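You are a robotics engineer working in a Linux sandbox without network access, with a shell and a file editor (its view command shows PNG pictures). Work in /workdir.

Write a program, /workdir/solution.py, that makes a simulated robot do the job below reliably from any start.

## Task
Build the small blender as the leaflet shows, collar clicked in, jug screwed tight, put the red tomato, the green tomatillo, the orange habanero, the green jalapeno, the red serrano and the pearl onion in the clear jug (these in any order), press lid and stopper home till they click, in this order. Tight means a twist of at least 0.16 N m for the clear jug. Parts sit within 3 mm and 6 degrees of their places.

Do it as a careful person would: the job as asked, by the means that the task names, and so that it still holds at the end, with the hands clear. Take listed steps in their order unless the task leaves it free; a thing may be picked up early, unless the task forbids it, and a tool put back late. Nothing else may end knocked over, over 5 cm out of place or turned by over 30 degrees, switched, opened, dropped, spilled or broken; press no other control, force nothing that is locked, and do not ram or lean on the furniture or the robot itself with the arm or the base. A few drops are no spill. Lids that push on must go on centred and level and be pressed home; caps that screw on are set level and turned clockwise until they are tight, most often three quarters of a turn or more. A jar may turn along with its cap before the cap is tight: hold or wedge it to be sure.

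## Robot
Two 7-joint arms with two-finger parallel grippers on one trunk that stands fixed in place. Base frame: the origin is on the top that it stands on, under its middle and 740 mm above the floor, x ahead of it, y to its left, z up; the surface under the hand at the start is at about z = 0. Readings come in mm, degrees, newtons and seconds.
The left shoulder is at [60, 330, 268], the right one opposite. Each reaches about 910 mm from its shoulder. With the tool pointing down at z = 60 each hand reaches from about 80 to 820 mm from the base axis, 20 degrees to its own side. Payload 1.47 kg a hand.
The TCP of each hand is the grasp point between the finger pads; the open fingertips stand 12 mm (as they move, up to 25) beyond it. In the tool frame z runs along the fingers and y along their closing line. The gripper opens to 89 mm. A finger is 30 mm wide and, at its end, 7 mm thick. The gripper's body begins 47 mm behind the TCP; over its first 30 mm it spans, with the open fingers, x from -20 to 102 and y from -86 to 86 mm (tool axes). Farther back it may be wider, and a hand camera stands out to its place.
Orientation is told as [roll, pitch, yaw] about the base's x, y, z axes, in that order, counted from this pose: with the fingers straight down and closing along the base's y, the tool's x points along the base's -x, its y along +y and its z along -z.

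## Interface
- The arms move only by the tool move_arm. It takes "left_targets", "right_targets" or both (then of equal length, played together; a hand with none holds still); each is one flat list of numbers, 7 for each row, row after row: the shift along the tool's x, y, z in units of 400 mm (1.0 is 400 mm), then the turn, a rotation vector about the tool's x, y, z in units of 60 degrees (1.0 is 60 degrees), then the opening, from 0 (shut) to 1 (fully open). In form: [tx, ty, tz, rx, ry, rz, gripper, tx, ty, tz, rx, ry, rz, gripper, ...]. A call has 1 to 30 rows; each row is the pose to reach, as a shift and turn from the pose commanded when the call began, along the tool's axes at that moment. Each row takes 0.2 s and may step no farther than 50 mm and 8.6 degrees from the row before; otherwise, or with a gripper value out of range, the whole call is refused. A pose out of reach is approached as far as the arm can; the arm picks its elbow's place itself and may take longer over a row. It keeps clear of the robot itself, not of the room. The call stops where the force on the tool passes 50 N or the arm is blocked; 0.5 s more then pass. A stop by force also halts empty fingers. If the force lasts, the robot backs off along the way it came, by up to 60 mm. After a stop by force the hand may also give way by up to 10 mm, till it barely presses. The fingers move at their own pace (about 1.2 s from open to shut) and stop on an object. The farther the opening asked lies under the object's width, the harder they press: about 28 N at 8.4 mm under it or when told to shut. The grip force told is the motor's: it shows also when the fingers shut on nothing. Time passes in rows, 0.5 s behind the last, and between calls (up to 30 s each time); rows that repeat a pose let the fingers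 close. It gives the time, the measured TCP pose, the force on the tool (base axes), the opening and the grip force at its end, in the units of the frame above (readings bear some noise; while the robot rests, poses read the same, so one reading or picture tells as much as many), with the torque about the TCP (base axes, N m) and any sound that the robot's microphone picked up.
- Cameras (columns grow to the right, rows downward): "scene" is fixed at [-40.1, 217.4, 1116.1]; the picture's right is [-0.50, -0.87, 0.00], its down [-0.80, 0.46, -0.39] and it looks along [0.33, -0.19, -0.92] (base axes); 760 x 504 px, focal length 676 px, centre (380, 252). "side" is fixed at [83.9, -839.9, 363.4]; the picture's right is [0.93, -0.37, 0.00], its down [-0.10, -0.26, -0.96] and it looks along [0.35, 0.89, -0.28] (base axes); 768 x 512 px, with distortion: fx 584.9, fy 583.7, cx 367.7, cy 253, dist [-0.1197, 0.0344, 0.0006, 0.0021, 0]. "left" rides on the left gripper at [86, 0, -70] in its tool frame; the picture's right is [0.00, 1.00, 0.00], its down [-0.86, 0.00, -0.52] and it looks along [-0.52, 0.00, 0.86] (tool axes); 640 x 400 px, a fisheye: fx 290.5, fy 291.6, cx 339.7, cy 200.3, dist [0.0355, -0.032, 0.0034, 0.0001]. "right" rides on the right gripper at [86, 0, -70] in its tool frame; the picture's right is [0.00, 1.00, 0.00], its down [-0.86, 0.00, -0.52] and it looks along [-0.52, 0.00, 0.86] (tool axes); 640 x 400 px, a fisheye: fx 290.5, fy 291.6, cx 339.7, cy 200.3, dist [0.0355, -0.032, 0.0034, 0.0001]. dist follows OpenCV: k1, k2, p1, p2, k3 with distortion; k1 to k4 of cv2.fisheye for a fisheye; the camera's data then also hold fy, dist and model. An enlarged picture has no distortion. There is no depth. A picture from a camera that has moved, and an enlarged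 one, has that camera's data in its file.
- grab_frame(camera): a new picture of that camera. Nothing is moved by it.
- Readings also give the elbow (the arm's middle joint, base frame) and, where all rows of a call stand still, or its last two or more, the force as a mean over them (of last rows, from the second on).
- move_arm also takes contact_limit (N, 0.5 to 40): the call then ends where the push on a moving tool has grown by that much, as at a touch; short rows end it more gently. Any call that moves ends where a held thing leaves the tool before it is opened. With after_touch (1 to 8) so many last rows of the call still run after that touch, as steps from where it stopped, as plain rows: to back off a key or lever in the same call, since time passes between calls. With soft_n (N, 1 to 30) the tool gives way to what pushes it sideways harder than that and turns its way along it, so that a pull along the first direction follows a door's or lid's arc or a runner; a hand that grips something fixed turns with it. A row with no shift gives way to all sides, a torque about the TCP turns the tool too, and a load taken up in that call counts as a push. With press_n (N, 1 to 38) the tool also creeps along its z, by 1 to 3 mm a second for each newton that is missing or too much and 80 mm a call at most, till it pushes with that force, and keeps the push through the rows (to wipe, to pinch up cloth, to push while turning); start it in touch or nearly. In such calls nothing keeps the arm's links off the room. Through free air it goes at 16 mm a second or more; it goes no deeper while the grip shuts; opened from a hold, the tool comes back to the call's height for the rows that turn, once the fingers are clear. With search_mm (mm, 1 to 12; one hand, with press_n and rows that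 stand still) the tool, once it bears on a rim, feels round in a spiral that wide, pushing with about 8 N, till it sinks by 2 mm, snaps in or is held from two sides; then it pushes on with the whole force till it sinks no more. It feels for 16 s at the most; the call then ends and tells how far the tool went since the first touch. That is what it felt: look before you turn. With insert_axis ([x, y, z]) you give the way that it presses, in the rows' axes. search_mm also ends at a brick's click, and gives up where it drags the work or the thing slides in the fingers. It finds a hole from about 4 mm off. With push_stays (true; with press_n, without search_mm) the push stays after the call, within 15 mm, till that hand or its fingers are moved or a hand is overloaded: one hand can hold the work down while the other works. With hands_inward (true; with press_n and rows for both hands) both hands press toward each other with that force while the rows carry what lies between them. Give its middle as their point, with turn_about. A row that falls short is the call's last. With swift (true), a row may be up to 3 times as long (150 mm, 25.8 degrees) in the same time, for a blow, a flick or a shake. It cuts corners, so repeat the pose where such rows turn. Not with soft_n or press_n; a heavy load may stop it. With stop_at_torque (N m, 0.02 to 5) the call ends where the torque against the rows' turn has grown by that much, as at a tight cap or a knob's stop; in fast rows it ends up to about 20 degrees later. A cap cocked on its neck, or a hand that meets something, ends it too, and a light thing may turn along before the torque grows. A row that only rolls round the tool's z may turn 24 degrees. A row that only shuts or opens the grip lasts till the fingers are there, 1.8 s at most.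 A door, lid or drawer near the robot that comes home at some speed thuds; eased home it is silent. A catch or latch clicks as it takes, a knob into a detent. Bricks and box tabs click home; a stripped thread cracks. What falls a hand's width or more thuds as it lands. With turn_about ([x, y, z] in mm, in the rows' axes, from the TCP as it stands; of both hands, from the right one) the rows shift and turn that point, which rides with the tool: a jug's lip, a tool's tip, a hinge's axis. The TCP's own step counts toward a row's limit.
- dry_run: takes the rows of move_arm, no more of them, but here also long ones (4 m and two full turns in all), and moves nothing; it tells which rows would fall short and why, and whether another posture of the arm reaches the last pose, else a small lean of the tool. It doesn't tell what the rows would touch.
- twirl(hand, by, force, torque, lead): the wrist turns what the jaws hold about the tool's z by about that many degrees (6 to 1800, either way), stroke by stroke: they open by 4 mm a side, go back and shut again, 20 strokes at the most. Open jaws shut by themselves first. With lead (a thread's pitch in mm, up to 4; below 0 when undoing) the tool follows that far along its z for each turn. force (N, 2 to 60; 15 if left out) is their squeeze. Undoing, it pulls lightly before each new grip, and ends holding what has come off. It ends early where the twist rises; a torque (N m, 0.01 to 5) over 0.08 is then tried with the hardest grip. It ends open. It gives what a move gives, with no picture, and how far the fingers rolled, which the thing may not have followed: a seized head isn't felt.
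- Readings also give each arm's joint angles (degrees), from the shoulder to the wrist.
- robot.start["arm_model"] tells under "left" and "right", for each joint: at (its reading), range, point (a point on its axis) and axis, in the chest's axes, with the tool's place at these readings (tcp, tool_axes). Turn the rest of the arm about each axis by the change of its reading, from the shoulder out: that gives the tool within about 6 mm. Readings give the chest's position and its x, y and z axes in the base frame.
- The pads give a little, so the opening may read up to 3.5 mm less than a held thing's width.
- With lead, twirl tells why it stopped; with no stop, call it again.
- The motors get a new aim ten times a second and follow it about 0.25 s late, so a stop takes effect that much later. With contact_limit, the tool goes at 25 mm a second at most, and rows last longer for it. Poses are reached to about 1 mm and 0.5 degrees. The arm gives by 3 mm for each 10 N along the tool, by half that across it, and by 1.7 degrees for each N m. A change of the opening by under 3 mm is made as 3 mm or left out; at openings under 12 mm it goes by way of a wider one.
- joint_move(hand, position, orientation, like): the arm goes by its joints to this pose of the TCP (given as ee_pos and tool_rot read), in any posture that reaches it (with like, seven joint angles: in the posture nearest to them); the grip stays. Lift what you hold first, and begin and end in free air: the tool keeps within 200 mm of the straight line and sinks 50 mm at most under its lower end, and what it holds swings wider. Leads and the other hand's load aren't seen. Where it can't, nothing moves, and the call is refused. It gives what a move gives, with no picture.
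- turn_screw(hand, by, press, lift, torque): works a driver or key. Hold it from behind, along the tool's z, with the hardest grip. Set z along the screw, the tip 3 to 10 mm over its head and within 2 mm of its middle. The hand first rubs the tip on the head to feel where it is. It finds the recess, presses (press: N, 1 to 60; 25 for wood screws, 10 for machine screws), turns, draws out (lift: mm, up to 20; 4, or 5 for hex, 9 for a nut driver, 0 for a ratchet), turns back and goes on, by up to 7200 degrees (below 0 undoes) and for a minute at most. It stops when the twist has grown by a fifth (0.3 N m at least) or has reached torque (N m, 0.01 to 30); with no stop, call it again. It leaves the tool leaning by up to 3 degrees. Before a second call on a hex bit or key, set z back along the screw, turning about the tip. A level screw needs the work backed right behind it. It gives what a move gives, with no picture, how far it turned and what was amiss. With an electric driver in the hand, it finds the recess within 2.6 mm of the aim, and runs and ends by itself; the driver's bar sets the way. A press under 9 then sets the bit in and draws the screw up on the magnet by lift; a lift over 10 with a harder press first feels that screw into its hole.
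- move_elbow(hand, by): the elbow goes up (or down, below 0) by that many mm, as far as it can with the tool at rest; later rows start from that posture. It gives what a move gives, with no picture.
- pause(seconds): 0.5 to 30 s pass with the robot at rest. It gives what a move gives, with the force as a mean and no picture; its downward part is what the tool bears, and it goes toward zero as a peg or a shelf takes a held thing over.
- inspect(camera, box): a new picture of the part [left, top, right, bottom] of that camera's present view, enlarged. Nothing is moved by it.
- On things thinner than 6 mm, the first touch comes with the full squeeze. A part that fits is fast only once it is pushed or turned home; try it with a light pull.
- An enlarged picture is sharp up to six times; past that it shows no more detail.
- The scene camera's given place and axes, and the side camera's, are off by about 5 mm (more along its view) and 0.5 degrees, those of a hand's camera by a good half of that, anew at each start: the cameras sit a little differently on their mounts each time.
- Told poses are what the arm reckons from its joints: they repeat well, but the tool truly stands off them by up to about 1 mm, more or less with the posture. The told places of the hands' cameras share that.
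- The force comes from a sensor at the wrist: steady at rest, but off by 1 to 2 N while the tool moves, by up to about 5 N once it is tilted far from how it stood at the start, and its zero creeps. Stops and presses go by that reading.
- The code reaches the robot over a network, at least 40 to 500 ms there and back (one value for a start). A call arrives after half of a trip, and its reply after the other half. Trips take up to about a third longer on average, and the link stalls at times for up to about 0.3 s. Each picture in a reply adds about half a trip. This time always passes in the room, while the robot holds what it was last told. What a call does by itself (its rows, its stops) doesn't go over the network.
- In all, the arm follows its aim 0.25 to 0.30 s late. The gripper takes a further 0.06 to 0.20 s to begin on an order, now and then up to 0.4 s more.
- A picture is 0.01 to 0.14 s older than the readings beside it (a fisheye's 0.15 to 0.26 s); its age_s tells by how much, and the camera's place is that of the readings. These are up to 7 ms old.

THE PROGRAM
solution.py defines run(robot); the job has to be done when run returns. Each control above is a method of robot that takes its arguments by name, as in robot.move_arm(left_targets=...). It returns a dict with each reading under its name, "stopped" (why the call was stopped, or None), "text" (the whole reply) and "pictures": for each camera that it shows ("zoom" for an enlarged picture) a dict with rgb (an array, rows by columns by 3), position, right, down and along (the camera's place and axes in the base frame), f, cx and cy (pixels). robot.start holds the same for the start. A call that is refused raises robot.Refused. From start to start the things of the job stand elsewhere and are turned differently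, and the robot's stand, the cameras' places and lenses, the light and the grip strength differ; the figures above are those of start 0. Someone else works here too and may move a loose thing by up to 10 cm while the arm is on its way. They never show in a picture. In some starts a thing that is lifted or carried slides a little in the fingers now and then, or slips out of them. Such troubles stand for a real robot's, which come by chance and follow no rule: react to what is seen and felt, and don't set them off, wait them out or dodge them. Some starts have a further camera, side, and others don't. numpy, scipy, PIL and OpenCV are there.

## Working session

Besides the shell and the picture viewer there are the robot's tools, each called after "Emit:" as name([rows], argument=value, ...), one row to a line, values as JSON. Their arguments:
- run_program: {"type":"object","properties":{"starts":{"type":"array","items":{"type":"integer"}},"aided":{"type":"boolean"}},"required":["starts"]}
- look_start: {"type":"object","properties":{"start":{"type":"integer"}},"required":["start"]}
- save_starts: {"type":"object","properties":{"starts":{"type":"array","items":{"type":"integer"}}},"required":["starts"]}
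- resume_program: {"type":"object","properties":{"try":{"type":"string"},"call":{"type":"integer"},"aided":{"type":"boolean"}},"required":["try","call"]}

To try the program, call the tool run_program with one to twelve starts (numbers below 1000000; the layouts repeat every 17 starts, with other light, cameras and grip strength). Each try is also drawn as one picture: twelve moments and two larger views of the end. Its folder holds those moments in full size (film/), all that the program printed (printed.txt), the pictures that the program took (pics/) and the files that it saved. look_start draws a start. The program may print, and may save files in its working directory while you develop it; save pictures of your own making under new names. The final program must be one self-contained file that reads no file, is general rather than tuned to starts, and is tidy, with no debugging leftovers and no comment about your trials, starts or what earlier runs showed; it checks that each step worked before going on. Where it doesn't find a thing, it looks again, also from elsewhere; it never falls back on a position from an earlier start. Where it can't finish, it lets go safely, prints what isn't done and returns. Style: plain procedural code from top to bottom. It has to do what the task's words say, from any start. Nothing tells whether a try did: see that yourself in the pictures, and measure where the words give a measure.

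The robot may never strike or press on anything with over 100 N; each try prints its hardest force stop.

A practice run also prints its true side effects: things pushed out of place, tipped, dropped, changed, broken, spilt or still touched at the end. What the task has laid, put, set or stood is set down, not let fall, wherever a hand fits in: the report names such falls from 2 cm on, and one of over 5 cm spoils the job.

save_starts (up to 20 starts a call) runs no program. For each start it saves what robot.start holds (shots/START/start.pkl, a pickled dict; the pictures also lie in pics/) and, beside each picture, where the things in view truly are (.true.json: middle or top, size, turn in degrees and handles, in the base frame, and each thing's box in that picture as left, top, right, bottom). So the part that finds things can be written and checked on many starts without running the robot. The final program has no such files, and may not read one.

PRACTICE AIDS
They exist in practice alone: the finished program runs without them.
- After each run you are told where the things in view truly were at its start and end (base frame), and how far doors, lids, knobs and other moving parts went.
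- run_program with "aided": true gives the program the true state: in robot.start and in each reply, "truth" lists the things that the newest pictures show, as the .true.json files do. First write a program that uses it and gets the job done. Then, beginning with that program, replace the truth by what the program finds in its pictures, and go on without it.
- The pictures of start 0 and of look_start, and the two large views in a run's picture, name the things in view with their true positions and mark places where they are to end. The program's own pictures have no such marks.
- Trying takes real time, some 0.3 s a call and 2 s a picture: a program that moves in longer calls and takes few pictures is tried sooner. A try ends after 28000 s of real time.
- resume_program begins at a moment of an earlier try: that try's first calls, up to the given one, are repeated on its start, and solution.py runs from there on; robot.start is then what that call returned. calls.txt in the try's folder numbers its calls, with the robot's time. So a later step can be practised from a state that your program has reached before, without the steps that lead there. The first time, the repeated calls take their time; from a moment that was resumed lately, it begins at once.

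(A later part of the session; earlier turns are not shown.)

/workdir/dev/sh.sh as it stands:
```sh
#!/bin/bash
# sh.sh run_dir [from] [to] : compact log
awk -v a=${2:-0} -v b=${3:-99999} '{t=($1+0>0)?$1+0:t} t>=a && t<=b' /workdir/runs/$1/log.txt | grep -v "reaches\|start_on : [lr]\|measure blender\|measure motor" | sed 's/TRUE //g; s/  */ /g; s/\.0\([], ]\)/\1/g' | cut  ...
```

```bash
cd /workdir && sed -n 75,220p src/c_edges.py; cat dev/ds.py; for r in runs/04[34]_*; do grep -A1 "left the tool" $r/log.txt | grep -v "left the tool\|^--" | awk '{print $2,$3}'; done | sort | uniq -c
```

```text
            lines.append((*carry(spin, [(r0, 0, z0), (r1, 0, z1)]), weight))
    for start, end, radius, weight in model.get("tubes", []):
        aside = radius * unit(np.cross(np.subtract(end, start), viewer - start))
        lines += [(start + side * aside, end + side * aside, weight) for side in (1, -1)]
    for start, end, weight in lines:
        along = np.subtract(end, start)
        points = np.linspace(start, end, int(4 + np.linalg.norm(along) / 3))
        chains.append(np.hstack([points, np.tile([*unit(along), weight], (len(points), 1))]))
    table = np.vstack(chains)
    return table[:, :3], table[:, 3:6], table[:, 6]


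def visible_edges(name, pose, view):
    """The part's edges, with weight zero where the part itself, the fingers or their load hide them."""
    viewer = relative(pose, eye(view))[:3, 3]
    points, tangents, weights = model_edges(name, viewer)
    rays = points[:, None] + unit(viewer - points)[:, None] * np.geomspace(0.5, 110, 28)[:, None]
    radius, height = np.hypot(rays[..., 0], rays[..., 1]), rays[..., 2]
    hidden = np.zeros(radius.shape, bool)
    for inner, outer, foot, top in MODELS[name].get("solid", []):
        hidden |= (radius > inner + 0.02) & (radius < outer - 0.02) & (height > foot + 0.02) & (height < top - 0.02)
    x, y, z = np.moveaxis(carry(relative(view["tool"], pose), rays), -1, 0)
    out, back = abs(y) - view["width"] / 2, tip_reach(view["width"]) - z
    hidden |= (abs(x) < 16.5) & (back > -1) & (out > -0.5) & (out < 9 + 0.25 * back)
    hidden = hidden.any(1)
    if view.get("load") and view["load"][0] not in (name, "jug", "gasket"):
        frame = relative(view["tool"] @ view["load"][1], pose)
        ends, start = carry(frame, points), carry(frame, viewer)
        for _, radius, *levels in BULK[view["load"][0]]:
            for level in levels:
                share = (level - start[2]) / (ends[:, 2:] - start[2])
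                hidden |= (share[:, 0] < 1) & (np.linalg.norm((start + share * (ends - start))[:, :2], axis=1) < radius + 1)
    return points, tangents, weights * ~hidden


def sample(image, pixels):
    pixels = pixels.astype(np.float32)
    return cv2.remap(image, pixels[..., 0], pixels[..., 1], cv2.INTER_LINEAR, borderMode=cv2.BORDER_REPLICATE)


def softened(view, blur):
    if blur not in view:
        view[blur] = cv2.GaussianBlur(np.log(view["rgb"].astype(np.float32) + 14), (0, 0), blur)
    return view[blur]


def in_picture(view, pose, points, tangents):
    """Pixels of edge points, the directions across the edges, and pixels per mm there."""
    pixels = project(view, carry(pose, points))
    along = project(view, carry(pose, points + 0.1 * tangents)) - pixels
    scale = view["f"] / np.linalg.norm(carry(pose, points) - eye(view)[:3, 3], axis=1)
    inside = ((pixels > 4) & (pixels < np.array(view["rgb"].shape[1::-1]) - 5)).all(1)
    return pixels, unit(along[:, ::-1] * [1, -1] + 1e-9), scale, inside


def contrast(view, pixels, across, blur):
    """How plain an edge is at each pixel, from 0 to 1; the first axis runs along the edges."""
    image = softened(view, blur)
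    step = sample(image, pixels + across * blur) - sample(image, pixels - across * blur)
    return np.linalg.norm(ndimage.uniform_filter1d(step, 3, axis=0), axis=-1)


def match_edges(name, pose, view, reach):
    """Finds the picture's edge next to each edge point of the part, up to reach mm away."""
    points, tangents, weights = visible_edges(name, pose, view)
    pixels, across, scale, inside = in_picture(view, pose, points, tangents)
    span = max(3, int(reach * np.median(scale)))
    offsets = np.arange(-span - 1, span + 2)
    strength = contrast(view, pixels[:, None] + across[:, None] * offsets[:, None], across[:, None], 1.3)
    before, here, after = strength[:, :-2], strength[:, 1:-1], strength[:, 2:]
    appeal = (here >= before) * (here >= after) * here / (here + 0.15) * np.exp(-(offsets[1:-1] / span) ** 2)
    best = np.arange(len(points)), appeal.argmax(1)
    bend = np.maximum(2 * here[best] - before[best] - after[best], 1e-6)
    offset = offsets[1:-1][best[1]] + np.clip((after[best] - before[best]) / (2 * bend), -0.5, 0.5)
    plain = (appeal[best] > 0) * here[best] ** 2 / (here[best] ** 2 + 0.08 ** 2)
    goal, near = pixels + across * offset[:, None], np.maximum(0.35, 1.2 / scale)
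    return points, goal, across / scale[:, None], weights * inside, plain, near


def small_move(values):
    return shift(values[:3]) @ turn(values[3:])


def fit_edges(name, pose, views, spread, reach=2.5):
    """Refines a part's pose, which may be off by spread along and about the part's axes.

    Gives the pose and the share of the part's edges that the pictures bear out.
    """
    middle = shift(0, 0, MODELS[name]["rings"][0][1])
    values, firmness = np.zeros(6), np.array(spread, float) ** -2

    def moved(values):
        return pose @ middle @ small_move(values) @ np.linalg.inv(middle)

    def misses(values):
        return np.hstack([((project(view, carry(moved(values), points)) - goal) * across).sum(1)
                          for view, (points, goal, across, *_) in zip(views, matches)])

    for width in np.geomspace(reach, reach / 4, 7):
        matches = [match_edges(name, moved(values), view, width) for view in views]
        weights, plain, near = np.hstack([match[3:] for match in matches])
        miss = misses(values)
        slopes = np.transpose([misses(values + 0.01 * step) - miss for step in np.eye(6)]) / 0.01
        change = np.zeros(6)
        for tolerance in np.geomspace(width, width / 3, 5):
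            trust = 2 * weights * plain / (1 + ((miss + slopes @ change) / tolerance) ** 2) ** 2
            change = -np.linalg.solve(slopes.T * trust @ slopes + np.diag(firmness),
                                      slopes.T * trust @ miss + values * firmness)
        values = values + change
    return moved(values), np.sum(weights * plain * (abs(misses(values)) < near)) / (weights.sum() + 5)


def search_edges(name, pose, view, reach, step):
    """The level shift of a pose, by up to reach, at which the part's edges fit best: score and pose."""
    grid = np.arange(-reach, reach + step / 2, step)
    shifts = np.stack(np.broadcast_arrays(grid[:, None], grid, 0), -1).reshape(-1, 3)
    points, tangents, weights = visible_edges(name, pose, view)
    pixels, across, scale, inside = in_picture(view, pose, points, tangents)
    pixels = project(view, carry(pose, points)[:, None] + shifts)
    strength = contrast(view, pixels, across[:, None], max(1, round(0.5 * step * np.median(scale))))
    scores = (weights * inside) @ (strength / (strength + 0.2)) / (abs(weights) @ inside + 5)
    return scores.max(), shift(shifts[scores.argmax()]) @ pose


def find_slots(name, pose, view):
    """How well the collar's tabs or the motor's slots show at each degree of half a turn."""
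    return np.array([search_edges(name, pose @ turn(Z, yaw), view, 0, 0.8)[0] for yaw in range(180)])


def solve_mount(views, poses):
    """Sets the camera's seat so that the motor, as measured in each view, stands in one place.

    Gives how far the measurements then lie apart.
    """
    hand, seat = views[0]["hand"], shift(views[0]["camera"][:3, 3])
    seen = [carry(relative(eye(view), pose), 92 * Z) for view, pose in zip(views, poses)]

    def misses(values):
        state["mount"][hand] = seat @ small_move(values) @ np.linalg.inv(seat)
        places = np.array([carry(eye(view), point) for view, point in zip(views, seen)])
        return (places - [*places[:, :2].mean(0), 92]) * [1, 1, 0.4]

    values = optimize.least_squares(
        lambda values: np.hstack([misses(values).ravel() / 0.3, values / [3, 3, 4, 0.2, 0.2, 0.2]]), np.zeros(6)).x
    return abs(misses(values)).max()
import sys,glob,pickle,cv2,numpy as np,re
sys.path.insert(0,'/workdir/dev')
_src=''.join(open(f).read() for f in sorted(glob.glob('/workdir/src/*.py')))
exec(compile(_src,'src','exec'))
from gt import *
np.set_printoptions(precision=2,suppress=True,linewidth=200)
class _R0: start=pickle.load(open('/workdir/shots/1/start.pkl','rb'))
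begin(_R0)
def load(run,tag=None):
    out=[]
    with open(f'{run}/views.pkl','rb') as f:
        while True:
            try: v=pickle.load(f)
            except EOFError: break
            if tag and not re.match(tag,v['tag']): continue
            v['rgb']=cv2.imdecode(v['rgb'],1); v['run']=run; v['start']=int(run.split('start')[-1]); out.append(v)
    return out
def runs(a,b=None): return [r for r in sorted(glob.glob('/workdir/runs/*_start*')) if a<=int(r.split('/')[-1].split('_')[0])<=(b or a) and glob.glob(r+'/views.pkl')]
def sheet(ims,out,cols=6,w=320,h=None,labels=None):
    h=h or w; T=[]
    for k,i in enumerate(ims):
        if i.ndim==2: i=np.dstack([i]*3)
        i=np.ascontiguousarray(np.clip(i,0,255).astype(np.uint8)); s=min(w/i.shape[1],h/i.shape[0]); i=cv2.resize(i,None,fx=s,fy=s,interpolation=cv2.INTER_AREA)
        c=np.zeros((h,w,3),np.uint8); c[:i.shape[0],:i.shape[1]]=i[:h,:w]
        if labels: cv2.putText(c,str(labels[k]),(3,13),0,0.45,(0,0,0),3); cv2.putText(c,str(labels[k]),(3,13),0,0.45,(255,255,0),1)
        T.append(c)
    while len(T)%cols: T.append(np.zeros_like(T[0]))
    cv2.imwrite('/workdir/my/'+out,np.vstack([np.hstack(T[i:i+cols]) for i in range(0,len(T),cols)])[...,::-1])
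def draw(v,name,pose,gamma=0.65,img=None):
    im=np.ascontiguousarray((255*(v['rgb']/255.)**gamma).astype(np.uint8)) if img is None else img
    P,T,W=visible_edges(name,pose,v)
    for p,w in zip(project(v,carry(pose,P)),W):
        if w>0 and np.all(abs(p)<3000): cv2.circle(im,(int(p[0]*8),int(p[1]*8)),10,(255,0,255),-1,cv2.LINE_AA,3)
    return im
def reset():
    for h in HANDS: state['mount'][h]=np.eye(4)
def mvals(h,v):
    seat=shift(v['camera'][:3,3]); M=np.linalg.inv(seat)@state['mount'][h]@seat
    return np.r_[M[:3,3],rotation_of(M)]
RUN={int(r.split('start')[-1]):r for r in runs(32,34)}
import os
MO=pickle.load(open('/workdir/my/mounts.pkl','rb')) if os.path.exists('/workdir/my/mounts.pkl') else {}
def use(v):
    state['mount'][v['hand']]=v['mount'] if not np.allclose(v['mount'],np.eye(4)) else MO.get((v['start'],v['hand']),np.eye(4)); return v
     17 press_home lid
      1 press_home stopper
      2 squeeze_gently right:
      1 t=1125.4 stop=None
      4 take habanero
      2 take jalapeno
      4 take serrano
      8 take tomatillo
      4 take tomato
```

```bash
cd /workdir && cat src/d_spot.py; W=210 dev/sh.sh 044_start0 380 1100 | head -120
```

```text
# ---------------------------------------------------------------- spotting things by colour and outline

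def oval(length, width=None, count=20):
    """An outline, counter-clockwise; with a negative length it runs the other way, as round a hole."""
    angles = np.linspace(0, 2 * np.pi, count, endpoint=False)
    return np.stack([length * np.cos(angles), abs(width or length) * np.sin(angles)], 1)


def polygon(corners, count):
    corners = np.array([*corners, corners[0]], float)
    marks = np.hstack([0, np.cumsum(np.linalg.norm(np.diff(corners, axis=0), axis=1))])
    return np.transpose([np.interp(np.linspace(0, marks[-1], count, endpoint=False), marks, c) for c in corners.T])


# Middle and half width of the hue, and the saturation that makes it plain.
HUES = {"red": (5, 16, 0.35), "orange": (31, 12, 0.22), "lime": (70, 18, 0.3), "green": (104, 19, 0.25),
        "teal": (163, 25, 0.15)}

# Colour, heights of the outline, its slack, how deep the colour reaches in from it,
# the turns to try, and the outlines seen from above.
LOOKS = {
    "leaflet": ("grey", (0,), 12, 24, (-6, -3, 0, 3, 6), [polygon([(40, 215), (0, 215), (0, -215), (40, -215)], 60)[:32]]),
    "motor": ("grey", (90,), 7, 14, [0], [oval(56, count=30), oval(-12, count=8)]),
    "collar": ("dark", (10, 26), 4.5, 11, [0], [oval(29, count=24), oval(-10, count=8)]),
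    "rotor": ("grey", (21,), 5, 20, [0], [oval(23)]),
    "gasket": ("red", (17,), 2.7, 2.7, [0], [oval(24), oval(-18.7)]),
    "jug": ("grey", (52,), 8, 22, range(0, 360, 10),
            [polygon([(-75, -25), (-62, -25), (-42, -44), (75, -54), (75, 54), (-42, 44), (-62, 25), (-75, 25)], 44)]),
    "lid": ("teal", (20,), 7, 14, [0], [oval(57, count=30), oval(-14, count=6)]),
    "stopper": ("dark", (14, 30), 4.5, 15, [0], [oval(19)]),
    "tomato": ("red", (26,), 6, 10, [0], [oval(21)]),
    "tomatillo": ("lime", (24,), 6, 10, [0], [oval(18.5)]),
    "onion": ("white", (24,), 5, 10, [0], [oval(17)]),
    "habanero": ("orange", (23,), 5, 8, [0], [oval(14.5)]),
    "jalapeno": ("green", (18,), 4.5, 8, range(0, 180, 10), [oval(23, 10)]),
    "serrano": ("red", (16,), 4.5, 7, range(0, 180, 10), [oval(23, 8)]),
}


def ramp(value, start, end):
    return np.clip((value - start) / (end - start), 0, 1)


def shades(rgb, colour):
    """For each pixel, a level that is higher on a thing of this colour than beside it, and how well the colour fits."""
    high, low = rgb.max(-1), rgb.min(-1)
    saturation = (high - low) / (high + 12)
    if colour in HUES:
        hue, spread, plain = HUES[colour]
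        fits = ramp(abs(wrap(cv2.cvtColor(rgb, cv2.COLOR_RGB2HSV)[..., 0] - hue)), spread + 3, spread - 3)
        return fits * saturation / plain, fits
    level = {"dark": -np.log(high + 8) / 0.3, "white": np.log(low + 8) / 0.25, "grey": -saturation / 0.2}[colour]
    return level, ramp(saturation, 0.55, 0.38)


def unblocked(view):
    """A mask of the picture without its border and without the hand that took it."""
    if "unblocked" not in view:
        mask = np.zeros(view["rgb"].shape[:2], np.float32)
        mask[2:-2, 2:-2] = 1
        balls = np.vstack([hand_balls(view["width"])[:-4], [(18, y, -62, 14) for y in range(-50, 51, 10)]])
        centres = carry(view["tool"], balls[:, :3])
        edges = project(view, centres[:, None] + (balls[:, 3:, None] + 4) * oval(1) @ eye(view)[:3, :2].T)
        for edge in np.clip(edges, -9000, 9000).astype(np.int32):
            cv2.fillPoly(mask, [edge], 0)
        view["unblocked"] = mask
    return view["unblocked"]


def flattened(view, colour, ground, heights, cell):
    """A view laid onto level planes: their shades, which cells it shows, and how steeply it looks at them."""
    rays = np.dstack([ground, np.full(ground.shape[:2], heights[-1])]) - eye(view)[:3, 3]
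    distance = np.linalg.norm(rays, axis=-1)
    rgb = cv2.GaussianBlur(view["rgb"].astype(np.float32), (0, 0), max(0.5, 0.3 * cell * view["f"] / distance.min()))
    layers = []
    for height in heights:
        pixels = project(view, np.dstack([ground, np.full(distance.shape, height)]))
        layers.append(shades(sample(rgb, pixels), colour))
    shown = sample(unblocked(view), pixels) * (rays @ eye(view)[:3, 2] > 0.55 * distance)
    return np.array(layers), shown, abs(rays[..., 2]) / distance


def spot(name, views, middle, reach):
    """Where a thing may lie within reach of a point: scores from 0 to 1 and level poses, best first."""
    colour, heights, slack, depth, turns, outlines = LOOKS[name]
    points = np.vstack(outlines)
    outward = np.vstack([unit(np.gradient(line, axis=0)[:, ::-1] * [1, -1]) for line in outlines])
    probes = points[:, None] + outward[:, None] * np.array([-slack, -depth, slack, 2.3 * slack])[:, None]
    cell = slack / 1.5
    rim = int(np.linalg.norm(probes, axis=-1).max() / cell) + 2
    nx, ny = (np.ones(2) * reach / cell).astype(int)
    ground = middle[:2] + cell * np.moveaxis(np.mgrid[-nx - rim:nx + rim + 1, -ny - rim:ny + rim + 1], 0, -1)

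    def window(layer, offset):
        x, y = rim + np.round(offset / cell).astype(int)
        return layer[..., x:x + 2 * nx + 1, y:y + 2 * ny + 1]

    total, weights = np.zeros((2, len(turns), 2 * nx + 1, 2 * ny + 1), np.float32)
    for view in views:
        layers, shown, steepness = flattened(view, colour, ground, heights, cell)
        for i, angle in enumerate(turns):
            votes, cover = 0, 0
            for probe in probes @ turn(Z, angle)[:2, :2].T:
                inner, core, outer, far = (window(layers[:, 0], offset) for offset in probe)
                step = np.clip(np.minimum(inner, core) - np.maximum(outer, far), 0, 1)
                seen = window(shown, probe[0]) * window(shown, probe[2]) / len(probes)
                votes, cover = votes + seen * (step * window(layers[:, 1], probe[0])).max(0), cover + seen
            weight = (cover * window(steepness, np.zeros(2))) ** 6
            total[i] += weight * ndimage.maximum_filter(votes, 1 + 2 * int(7 / cell) * (len(views) > 1))
            weights[i] += weight
    scores = total / np.maximum(weights, 0.1)
    best = ndimage.gaussian_filter(scores.max(0), 0.7 if len(views) == 1 else 5 / cell)
    peaks = np.argwhere((best == ndimage.maximum_filter(best, int(30 / cell))) & (best > 0.2))
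    found = [(scores[:, x, y].max(), shift(ground[x + rim, y + rim], heights[0]) @ turn(Z, turns[scores[:, x, y].argmax()]))
             for x, y in peaks]
    return sorted(found, key=lambda item: -item[0])[:10]
 382 touch right: True short [0.16 1.81 3.04] F [ 0. -0.3 0.6] 
 382 take gasket right: False w=14.3 f=0.1 gasket [334, 177, 12] yaw 114 tilt 155 z [-4, 28]
BACKOFF 381.7 gasket [315.8 198.2 36. ] 14.3 0.1 gasket [334, 177, 12] yaw 114 tilt 155 z [-4, 28]
 396 measure gasket: #45 sup 0.85 err [0.74 5.33 2.15] tilt 25.5/155
 406 measure gasket: #46 sup 0.88 err [-0.38 5.39 -0.43] tilt 24.9/155
 412 touch left: False short [0.47 0.37 0.11] F [0.1 0. 0.1] 
 417 take gasket left: True w=5.3 f=26.3 gasket [334, 176, 140] yaw 118 tilt 152 z [122, 157]
 429 measure gasket: #49 sup 0.83 err [0.73 1.16 0.01] tilt 9.7/173
 429 bring gasket left: True
 436 settle left: foot [ 0.06 0.59 122.17]
 438 touch left: True short [ 0.2 -0.3 11.8] F [0. 0.4 0.5] [ 0.29 0.33 111.99]gasket [319, 87, 114] yaw -32 tilt 170 z [106, 121]
 438 lower gasket left: True
 453 find_blender : right
 467 measure gasket: #54 sup 0.88 err [-0.95 2.2 0.55] tilt 12.2/169
 467 bring gasket left: True
 473 settle left: foot [ -0.52 0.84 122.24]
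 476 touch left: True short [ 0.5 -0.6 11.6] F [-0.1 0. 0.6] [ -0.04 0.29 111.86]gasket [318, 86, 113] yaw 29 tilt 168 z [105, 122]
 476 lower gasket left: True
 491 find_blender : right
 505 measure gasket: #59 sup 0.89 err [ 0.92 -0.47 0.83] tilt 12.5/168
 505 bring gasket left: True
 512 settle left: foot [ 0.32 0.6 123.01]
 514 touch left: True short [ 0.7 -0.3 10.4] F [-0.7 0.4 0.8] [ 1.02 0.3 111.41]gasket [319, 86, 113] yaw -92 tilt 168 z [104, 122]
 514 lower gasket left: True
 517 put_in gasket: gasket [317, 87, 108] yaw -92 tilt 164 z [96, 119]
 528 measure gasket: #60 sup 0.86 err [ 1.44 -0.88 -0.89] tilt 14.8/164
 528 sight_gasket left: z 105.5 tilt 14.8 gasket [317, 87, 108] yaw -92 tilt 164 z [96, 119]
 549 touch right: False short [0.2 0.84 2.18] F [ 0.2 -1.1 2.7] 
 557 tamp_gasket : gasket [318, 87, 103] yaw -93 tilt 177 z [99, 107]
 560 measure gasket: #61 sup 0.60 err [-0.26 0.62 -0.62] tilt 1.9/177
 560 sight_gasket right: z 100.4 tilt 1.9 gasket [318, 87, 103] yaw -93 tilt 177 z [99, 107]
 560 fit_gasket : done gasket [318, 87, 103] yaw -93 tilt 177 z [99, 107]
 570 measure jug: #62 sup 0.78 ctr-err [1.66 0.51 2. ] yaw 1 tilt 86.7/85
 579 measure jug: #63 sup 0.50 ctr-err [ 1.16 -0.48 1.81] yaw 1 tilt 86.6/85
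 591 touch left: False short [0.18 0.05 0.32] F [ 0. -0.2 -0.2] 
 596 take jug left: True w=9.2 f=27.9 jug [428, 469, 166] yaw 40 tilt 86 z [77, 256]
 before ctr-err [-4.26 -2.43 -2.17] yaw 1 tilt 0.1/3 foot [ 0.74 -0.83 129.17] motor err [-0.13 1.27 0. ] tilt 0.0/0 yaw -7 jug [339, 105, 206] yaw 45 tilt 3 z [127, 285]
 620 locate_foot : gap 0.32 moved [-0.59 0.84 -0.32]
 620 sight_hanging_jug left: True ctr-err [ 0.53 2.91 -1.68] yaw -1 tilt 3.4/3 foot [ 9.31 3.78 129.89] motor err [-0.13 1.27 0. ] tilt 0.0/0 yaw -7 jug [339, 104, 207] yaw 45 tilt 3 z [128, 285]
 620 bring jug left: True
 627 settle left: foot [ 0.22 -0.75 114.89]
 630 touch left: True short [0.6 0.3 8.4] F [-0.3 -0.8 -0.7] [ 1.14 -0.34 111.36]jug [335, 100, 188] yaw 48 tilt 2 z [111, 264]
 643 feel_in jug left: True took 13s by [-3.5 1.3 -0.6] jug [334, 101, 187] yaw 47 tilt 1 z [111, 264]
 645 orbit left: -21 tw 0.04 F [-1. 0.8 1.2] z 257.5 rel 93 m -67 [315, 84] foot 107 tilt 4
 647 orbit left: -20 tw 0.10 F [ 0.4 0.2 -0.4] z 257.7 rel 73 m -67 [315, 84] foot 106 tilt 6
 650 orbit left: -20 tw 0.12 F [0.8 1.2 0.8] z 258.1 rel 53 m -67 [315, 84] foot 106 tilt 6
 651 touch left: False short [-0.5 0.5 -1.1] F [-0.2 1.4 -2.1] [ -3.48 -20.01 116.34]jug [338, 73, 193] yaw -14 tilt 6 z [112, 274]
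 654 catch_thread left: False
 654 lower jug left: False
 667 find_blender : right
 before ctr-err [-1.43 0.74 0.7 ] yaw -3 tilt 0.2/1 foot [ -0.58 0.29 129.93] motor err [0.2 1.18 0. ] tilt 0.0/0 yaw -7 jug [313, 108, 204] yaw 109 tilt 1 z [127, 280]
 682 swing right: refused [133.76 37.06 275.52] [ 91.73 -26.21 4.94 140.55 -36.3 64.69 -83.04]
 682 swing right: refused [226.29 -76.61 450. ] [ 58.09 -21.57 0.94 100. -2.87 109.38 -13.3 ]
 682 swing right: refused [ 253.67 -106.38 450. ] [ 34.93 -21.53 -1.2 101.76 17.98 112.07 38.04]
 682 swing right: refused [187.63 -18.96 450. ] [ 79.61 -24.6 3.66 106.99 -21.39 98.62 -64.76]
 682 travel right: NO TRAVEL
 682 swing right: refused [141.5 -15.6 252.81] [115.93 -28.2 7.76 169.15 -82.38 85.01 140.87]
 682 swing right: refused [ 230.98 -135.72 450. ] [ 72.92 -19.69 2.78 104.38 -29. 123.83 83.8 ]
 682 swing right: refused [ 228.97 -136.68 450. ] [ 39.9 -18.67 -0.1 97.66 9.39 123.29 79.71]
 682 swing right: refused [213.88 -62.53 450. ] [ 96.48 -34.56 7.83 133.23 -60.04 103.18 93. ]
 682 travel right: NO TRAVEL
 695 locate_foot : gap 0.25 moved [-0.51 0.28 -0.17]
 695 sight_hanging_jug left: True ctr-err [-1.23 3.25 -2.46] yaw -1 tilt 1.7/1 foot [ 0.59 0.85 127.46] motor err [0.2 1.18 0. ] tilt 0.0/0 yaw -7 jug [313, 108, 204] yaw 110 tilt 1 z [127, 280]
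 695 bring jug left: True
 703 settle left: foot [ -0.69 0.13 114.41]
 705 touch left: True short [ 0.4 -0.7 6.5] F [ 0.2 -0.5 -0.3] [ -0.39 -0.9 108.84]jug [313, 105, 186] yaw 106 tilt 2 z [108, 263]
 708 orbit left: -20 tw 0.01 F [ 0.7 -0.7 -0.1] z 256.7 rel 153 m -67 [315, 84] foot 108 tilt 2
 710 orbit left: -20 tw 0.03 F [ 0.9 -1. -0.3] z 256.5 rel 133 m -67 [315, 84] foot 109 tilt 2
 712 orbit left: -20 tw -0.02 F [ 1.8 -0.7 0.2] z 256 rel 113 m -67 [315, 84] foot 108 tilt 2
 713 touch left: False short [-0.5 1.3 -1.5] F [-0.1 -0.3 -2.3] [ -3.89 1.09 113.52]jug [331, 101, 190] yaw 46 tilt 2 z [113, 268]
 717 catch_thread left: False
 717 lower jug left: False
BACKOFF 721.1 jug [398.2 381.9 393. ] 0 21 jug [313, 104, 329] yaw 106 tilt 2 z [252, 406]
 729 sight jug left: #74 False 
 733 sight jug left: #75 False 
 758 survey : coll:253,231 gask:93,447 haba:3,583 jala:3 jug:1055,840 lid:2 moto:0,472 onio:4,638 roto:226,422 serr:3,161 stop:1,618 toma:2 toma:3,173
 765 measure jug: #82 sup 0.26 ctr-err [-290.95 -976.11 -38.27] yaw -137 tilt 87.6/177
 765 sight jug right: #82 False ctr-err [ -270.04 -1019.24 -34.48] yaw 18 tilt 85.0/177
 769 measure jug: #83 sup 0.28 ctr-err [ 31.1 -814.86 -36.86] yaw -49 tilt 92.6/177
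 769 measure jug: #83 sup 0.33 ctr-err [ 29. -811.63 -39.5 ] yaw -58 tilt 90.7/177
 769 measure jug: #83 sup 0.42 ctr-err [ 15.52 -796.26 -33.31] yaw -144 tilt 87.2/177
 784 measure jug: #84 sup 0.33 ctr-err [ 20.08 -797.84 -40.19] yaw -142 tilt 90.7/177
BACKOFF 784.4 jug [446.5 -86.4 187.4] 88.8 0 jug [341, 662, 77] yaw -110 tilt 177 z [-3, 157]
 [move_arm t=787.3 stop=None reach=True heard=None]
 [move_arm t=788.2 stop=None reach=True heard=None]
 798 measure jug: #85 sup 0.37 ctr-err [ 38.7 -820.69 -33.97] yaw -55 tilt 85.5/177
 798 measure jug: #85 sup 0.28 ctr-err [ 37.55 -817.12 -35.33] yaw -59 tilt 91.5/177
 798 measure jug: #85 sup 0.28 ctr-err [ 23.88 -797.85 -33.91] yaw -142 tilt 92.1/177
 798 sight jug right: #85 False ctr-err [ 15.52 -796.26 -33.31] yaw -144 tilt 87.2/177
 805 measure jug: #86 sup 0.28 ctr-err [ -293.27 -1003.75 -33.84] yaw -20 tilt 87.9/177
 805 sight jug right: #86 False ctr-err [ 15.52 -796.26 -33.31] yaw -144 tilt 87.2/177
 809 measure jug: #87 sup 0.36 ctr-err [ -73.42 -961.55 -34.28] yaw -49 tilt 82.7/177
 809 measure jug: #87 sup 0.25 ctr-err [ -56.36 -960.24 -41.77] yaw 28 tilt 81.8/177
 809 measure jug: #87 sup 0.23 ctr-err [ -26.66 -951.02 -33. ] yaw -151 tilt 91.9/177
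 809 sight jug right: #87 False ctr-err [ 15.52 -796.26 -33.31] yaw -144 tilt 87.2/177
 816 measure jug: #88 sup 0.24 ctr-err [ -284.38 -1250.19 -35.82] yaw -155 tilt 90.0/177
 816 sight jug right: #88 False ctr-err [ 15.52 -796.26 -33.31] yaw -144 tilt 87.2/177
 842 survey : coll:253,231 gask:93,447 haba:3,583 jala:3 jug:1055,979 lid:2 moto:0,472 onio:4,638 roto:226,422 serr:5,167 stop:4,618 toma:2 toma:3,173
 850 measure jug: #95 sup 0.26 ctr-err [-289.15 -976.51 -34.53] yaw -137 tilt 86.7/177
 850 sight jug right: #95 False ctr-err [ 15.52 -796.26 -33.31] yaw -144 tilt 87.2/177
 854 measure jug: #96 sup 0.24 ctr-err [ -30.31 -951.99 -35.76] yaw 35 tilt 84.3/177
 854 measure jug: #96 sup 0.24 ctr-err [ -27.02 -977.51 -35.94] yaw 38 tilt 88.5/177
 854 measure jug: #96 sup 0.21 ctr-err [ -70.37 -924.24 -32.02] yaw -44 tilt 84.7/177
 854 sight jug right: #96 False ctr-err [ 15.52 -796.26 -33.31] yaw -144 tilt 87.2/177
 861 measure jug: #97 sup 0.23 ctr-err [ -268.64 -1251.19 -35.27] yaw -152 tilt 84.3/177
 861 sight jug right: #97 False ctr-err [ 15.52 -796.26 -33.31] yaw -144 tilt 87.2/177
 867 measure jug: #98 sup 0.38 ctr-err [ 33.64 -818.26 -34.33] yaw -53 tilt 90.1/177
 880 measure jug: #99 sup 0.29 ctr-err [ 41.93 -809.14 -36.66] yaw -52 tilt 92.2/177
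BACKOFF 879.8 jug [365. -52.9 194.4] 88.8 0.2 jug [341, 662, 77] yaw -110 tilt 177 z [-3, 157]
 895 measure jug: #100 sup 0.39 ctr-err [ 40.53 -820.97 -33.74] yaw -56 tilt 84.2/177
 904 measure jug: #101 sup 0.21 ctr-err [ 35.64 -812.27 -34.15] yaw -56 tilt 83.2/177
BACKOFF 904.2 jug [356.1 -69.5 201.9] 88.5 0.1 jug [341, 662, 77] yaw -110 tilt 177 z [-3, 157]
 915 measure jug: #102 sup 0.26 ctr-err [ 22.68 -819.26 -31.5 ] yaw 31 tilt 91.2/177
 915 measure jug: #102 sup 0.40 ctr-err [ 39.38 -821.38 -40.16] yaw -56 tilt 83.1/177
 928 measure jug: #103 sup 0.19 ctr-err [ 48.14 -813.42 -36.85] yaw -57 tilt 85.8/177
BACKOFF 928 jug [363.2 -66.9 198.5] 88.8 0.1 jug [341, 662, 77] yaw -110 tilt 177 z [-3, 157]
 941 measure jug: #104 sup 0.22 ctr-err [ 29.9 -832.68 -37.11] yaw 43 tilt 90.7/177
 941 sight jug right: #104 False ctr-err [ 39.38 -821.38 -40.16] yaw -56 tilt 83.1/177
 946 measure jug: #105 sup 0.28 ctr-err [ -293.8 -1002.95 -37.79] yaw -20 tilt 88.7/177
 946 sight jug right: #105 False ctr-err [ 39.38 -821.38 -40.16] yaw -56 tilt 83.1/177
```

```bash
cd /workdir && for r in runs/04[34]_*; do echo -n "${r#runs/}: "; grep -E "sight_hanging_jug|touch.*TRUE jug|catch_thread|feel_in jug| before " $r/log.txt | sed -E 's/.*before ctr-err.*tilt ([0-9.]+)\/([0-9]+) foot.*/B\2/; s/.*sight_hanging_jug [a-z]*: ([TF]).*ctr-err (\[[^]]*\]).*yaw [-0-9]+ tilt ([0-9.]+)\/([0-9]+) foot.*/S\1 \3\/\4/; s/.*touch [a-z]*: ([TF]).*tilt ([0-9]+) z \[([0-9.]+), ([0-9.]+)\]/t\1:\2[\3-\4]/; s/.*catch_thread [a-z]*: (.).*/C\1 |/; s/.*feel_in jug [a-z]*: (.).*/feel\1/' | sed 's/\.0\([]-]\)/\1/g' | tr '\n' ' '; echo; done; cat dev/t23.py
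```

```text
043_start0: 
043_start1: B2 ST 1.3/2 tT:0[109-258] tT:0[108-257] CT | 
043_start13: B3 ST 2.6/2 tT:0[109-258] tT:0[108-257] CT | 
043_start14: B2 ST 1.3/1 tT:0[109-258] tT:0[108-258] CT | 
043_start15: B2 ST 2.2/2 tT:0[109-258] tT:0[108-258] CT | 
043_start16: B2 ST 2.0/2 tT:1[112-262] feelT tT:0[108-258] CT | 
043_start2: B2 ST 1.9/2 tT:0[109-258] tT:0[108-257] CT | 
043_start3: B2 ST 2.3/2 tT:0[109-258] tT:0[108-257] CT | 
043_start4: B1 ST 1.3/1 tT:0[109-258] tT:0[108-257] CT | 
043_start5: 
043_start7: B2 ST 1.7/2 tT:0[109-258] tT:0[108-257] CT | 
043_start9: B2 ST 1.9/2 tT:1[111-262] tT:0[108-258] CT | 
044_start0: B3 ST 3.4/3 tT:2[111-264] feelT tF:6[112-274] CF | B1 ST 1.7/1 tT:2[108-263] tF:2[113-268] CF | 
044_start23: B2 ST 2.0/2 tT:0[109-258] tT:0[108-257] CT | 
044_start24: B2 ST 1.7/2 tT:0[109-258] tT:0[108-257] CT | 
044_start25: B1 ST 0.7/1 tT:0[109-258] tT:0[108-257] CT | 
044_start27: 
044_start28: B2 ST 1.0/2 tT:1[111-263] feelT tT:0[108-258] CT | 
044_start29: B2 ST 2.3/2 tT:0[109-258] tT:0[108-257] CT | 
044_start35: 
044_start37: B2 ST 2.1/2 tT:0[109-258] tT:0[108-257] CT | 
044_start43: B2 ST 1.8/2 tT:1[111-262] feelT tT:0[108-258] CT | 
044_start48: B2 SF 0.1/2 B2 ST 1.7/2 B2 ST 1.8/2 tT:22[74-280] feelF B11 ST 2.6/11    976       touch left: True short [-1.  -6.6 19.7] F [ 0.2 -1.6  6.9] [ 84.17 -51.52 228.95]TRUE jug [439.0, -219.0, 65] yaw -94.0 tilt 59 z [-21.0, 151] feelF   1035     touch left: True short [-0.3  0.4 42.8] F [0.  1.2 0.3] [-245.    476.79  153.93]TRUE jug [300.0, 301.0, 64] yaw -35.0 tilt 63 z [-52.0, 181] B1 ST 1.1/1 tT:0[112-262] tT:0[109-260] CT | 
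044_start5: B2 ST 1.8/2 tT:0[109-258] tT:0[108-258] CT | 
exec(open('/workdir/dev/ds.py').read())
state['built']=['motor','collar','rotor','gasket']; MODELS['blender']=blender_model()
ims=[];L=[]
def pairs(n):
  for r in runs(n):
    al=load(r); vs=[(al[i-1],v) for i,v in enumerate(al) if v['tag'].startswith('sight_hanging')]
    for k in range(0,len(vs)-1,2):
        pair=vs[k:k+2]; views=[]
        for b,v in pair:
            use(v); m=measure('blender',[b['things']['motor']],b,4.5,0.7)[0]
            off=carry(m,112*Z)-112*Z
            views.append(dict(v,tool=shift(-off)@v['tool'])); views[-1]['m']=shift(-off)@m
        guess=shift(-v['things']['motor'][:3,3])@v['things']['jug']
        yield r,views,guess
def show(v,p,n="jug's foot"):
    c=project(v,np.array([0,0,128.])); S=3; 
    im=(255*(v['rgb']/255.)**0.7).astype(np.uint8)
    M=np.array([[S,0,260-S*c[0]],[0,S,220-S*c[1]]]); big=cv2.warpAffine(im,M,(520,440),flags=cv2.INTER_CUBIC)
    for n,q,col in((n,p,(255,0,255)),('blender',v['m'],(0,255,0))):
        P,T,W=visible_edges(n,q,v)
        for u,w in zip(project(v,carry(q,P)),W):
            if w>0: cv2.circle(big,tuple((S*u+M[:,2]).round().astype(int).tolist()),1,col,-1)
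    return big
if __name__=='__main__':
  import time
  for r,views,guess in pairs(int(sys.argv[1])):
    t=time.time()
    starts = [guess @ shift(0, 0, 149) @ tilt @ shift(0, 0, -149) for tilt in tipped(2.5, 6)+tipped(6,12)]
    fits=[fit_edges("jug", s, views, [3, 3, 3, 3, 3, 6], 4) for s in starts]
    p,s=max(fits,key=lambda f:f[1]); q,gap=locate_foot(p,views)
    print(r[-10:],round(s,2),p[:3,3],q[:3,3],round(gap,2),100*p[:2,2],round(time.time()-t,1))
    ims+=[show(v,q) for v in views]
  sheet(ims[:12],'m1.png',4,520,440)
```

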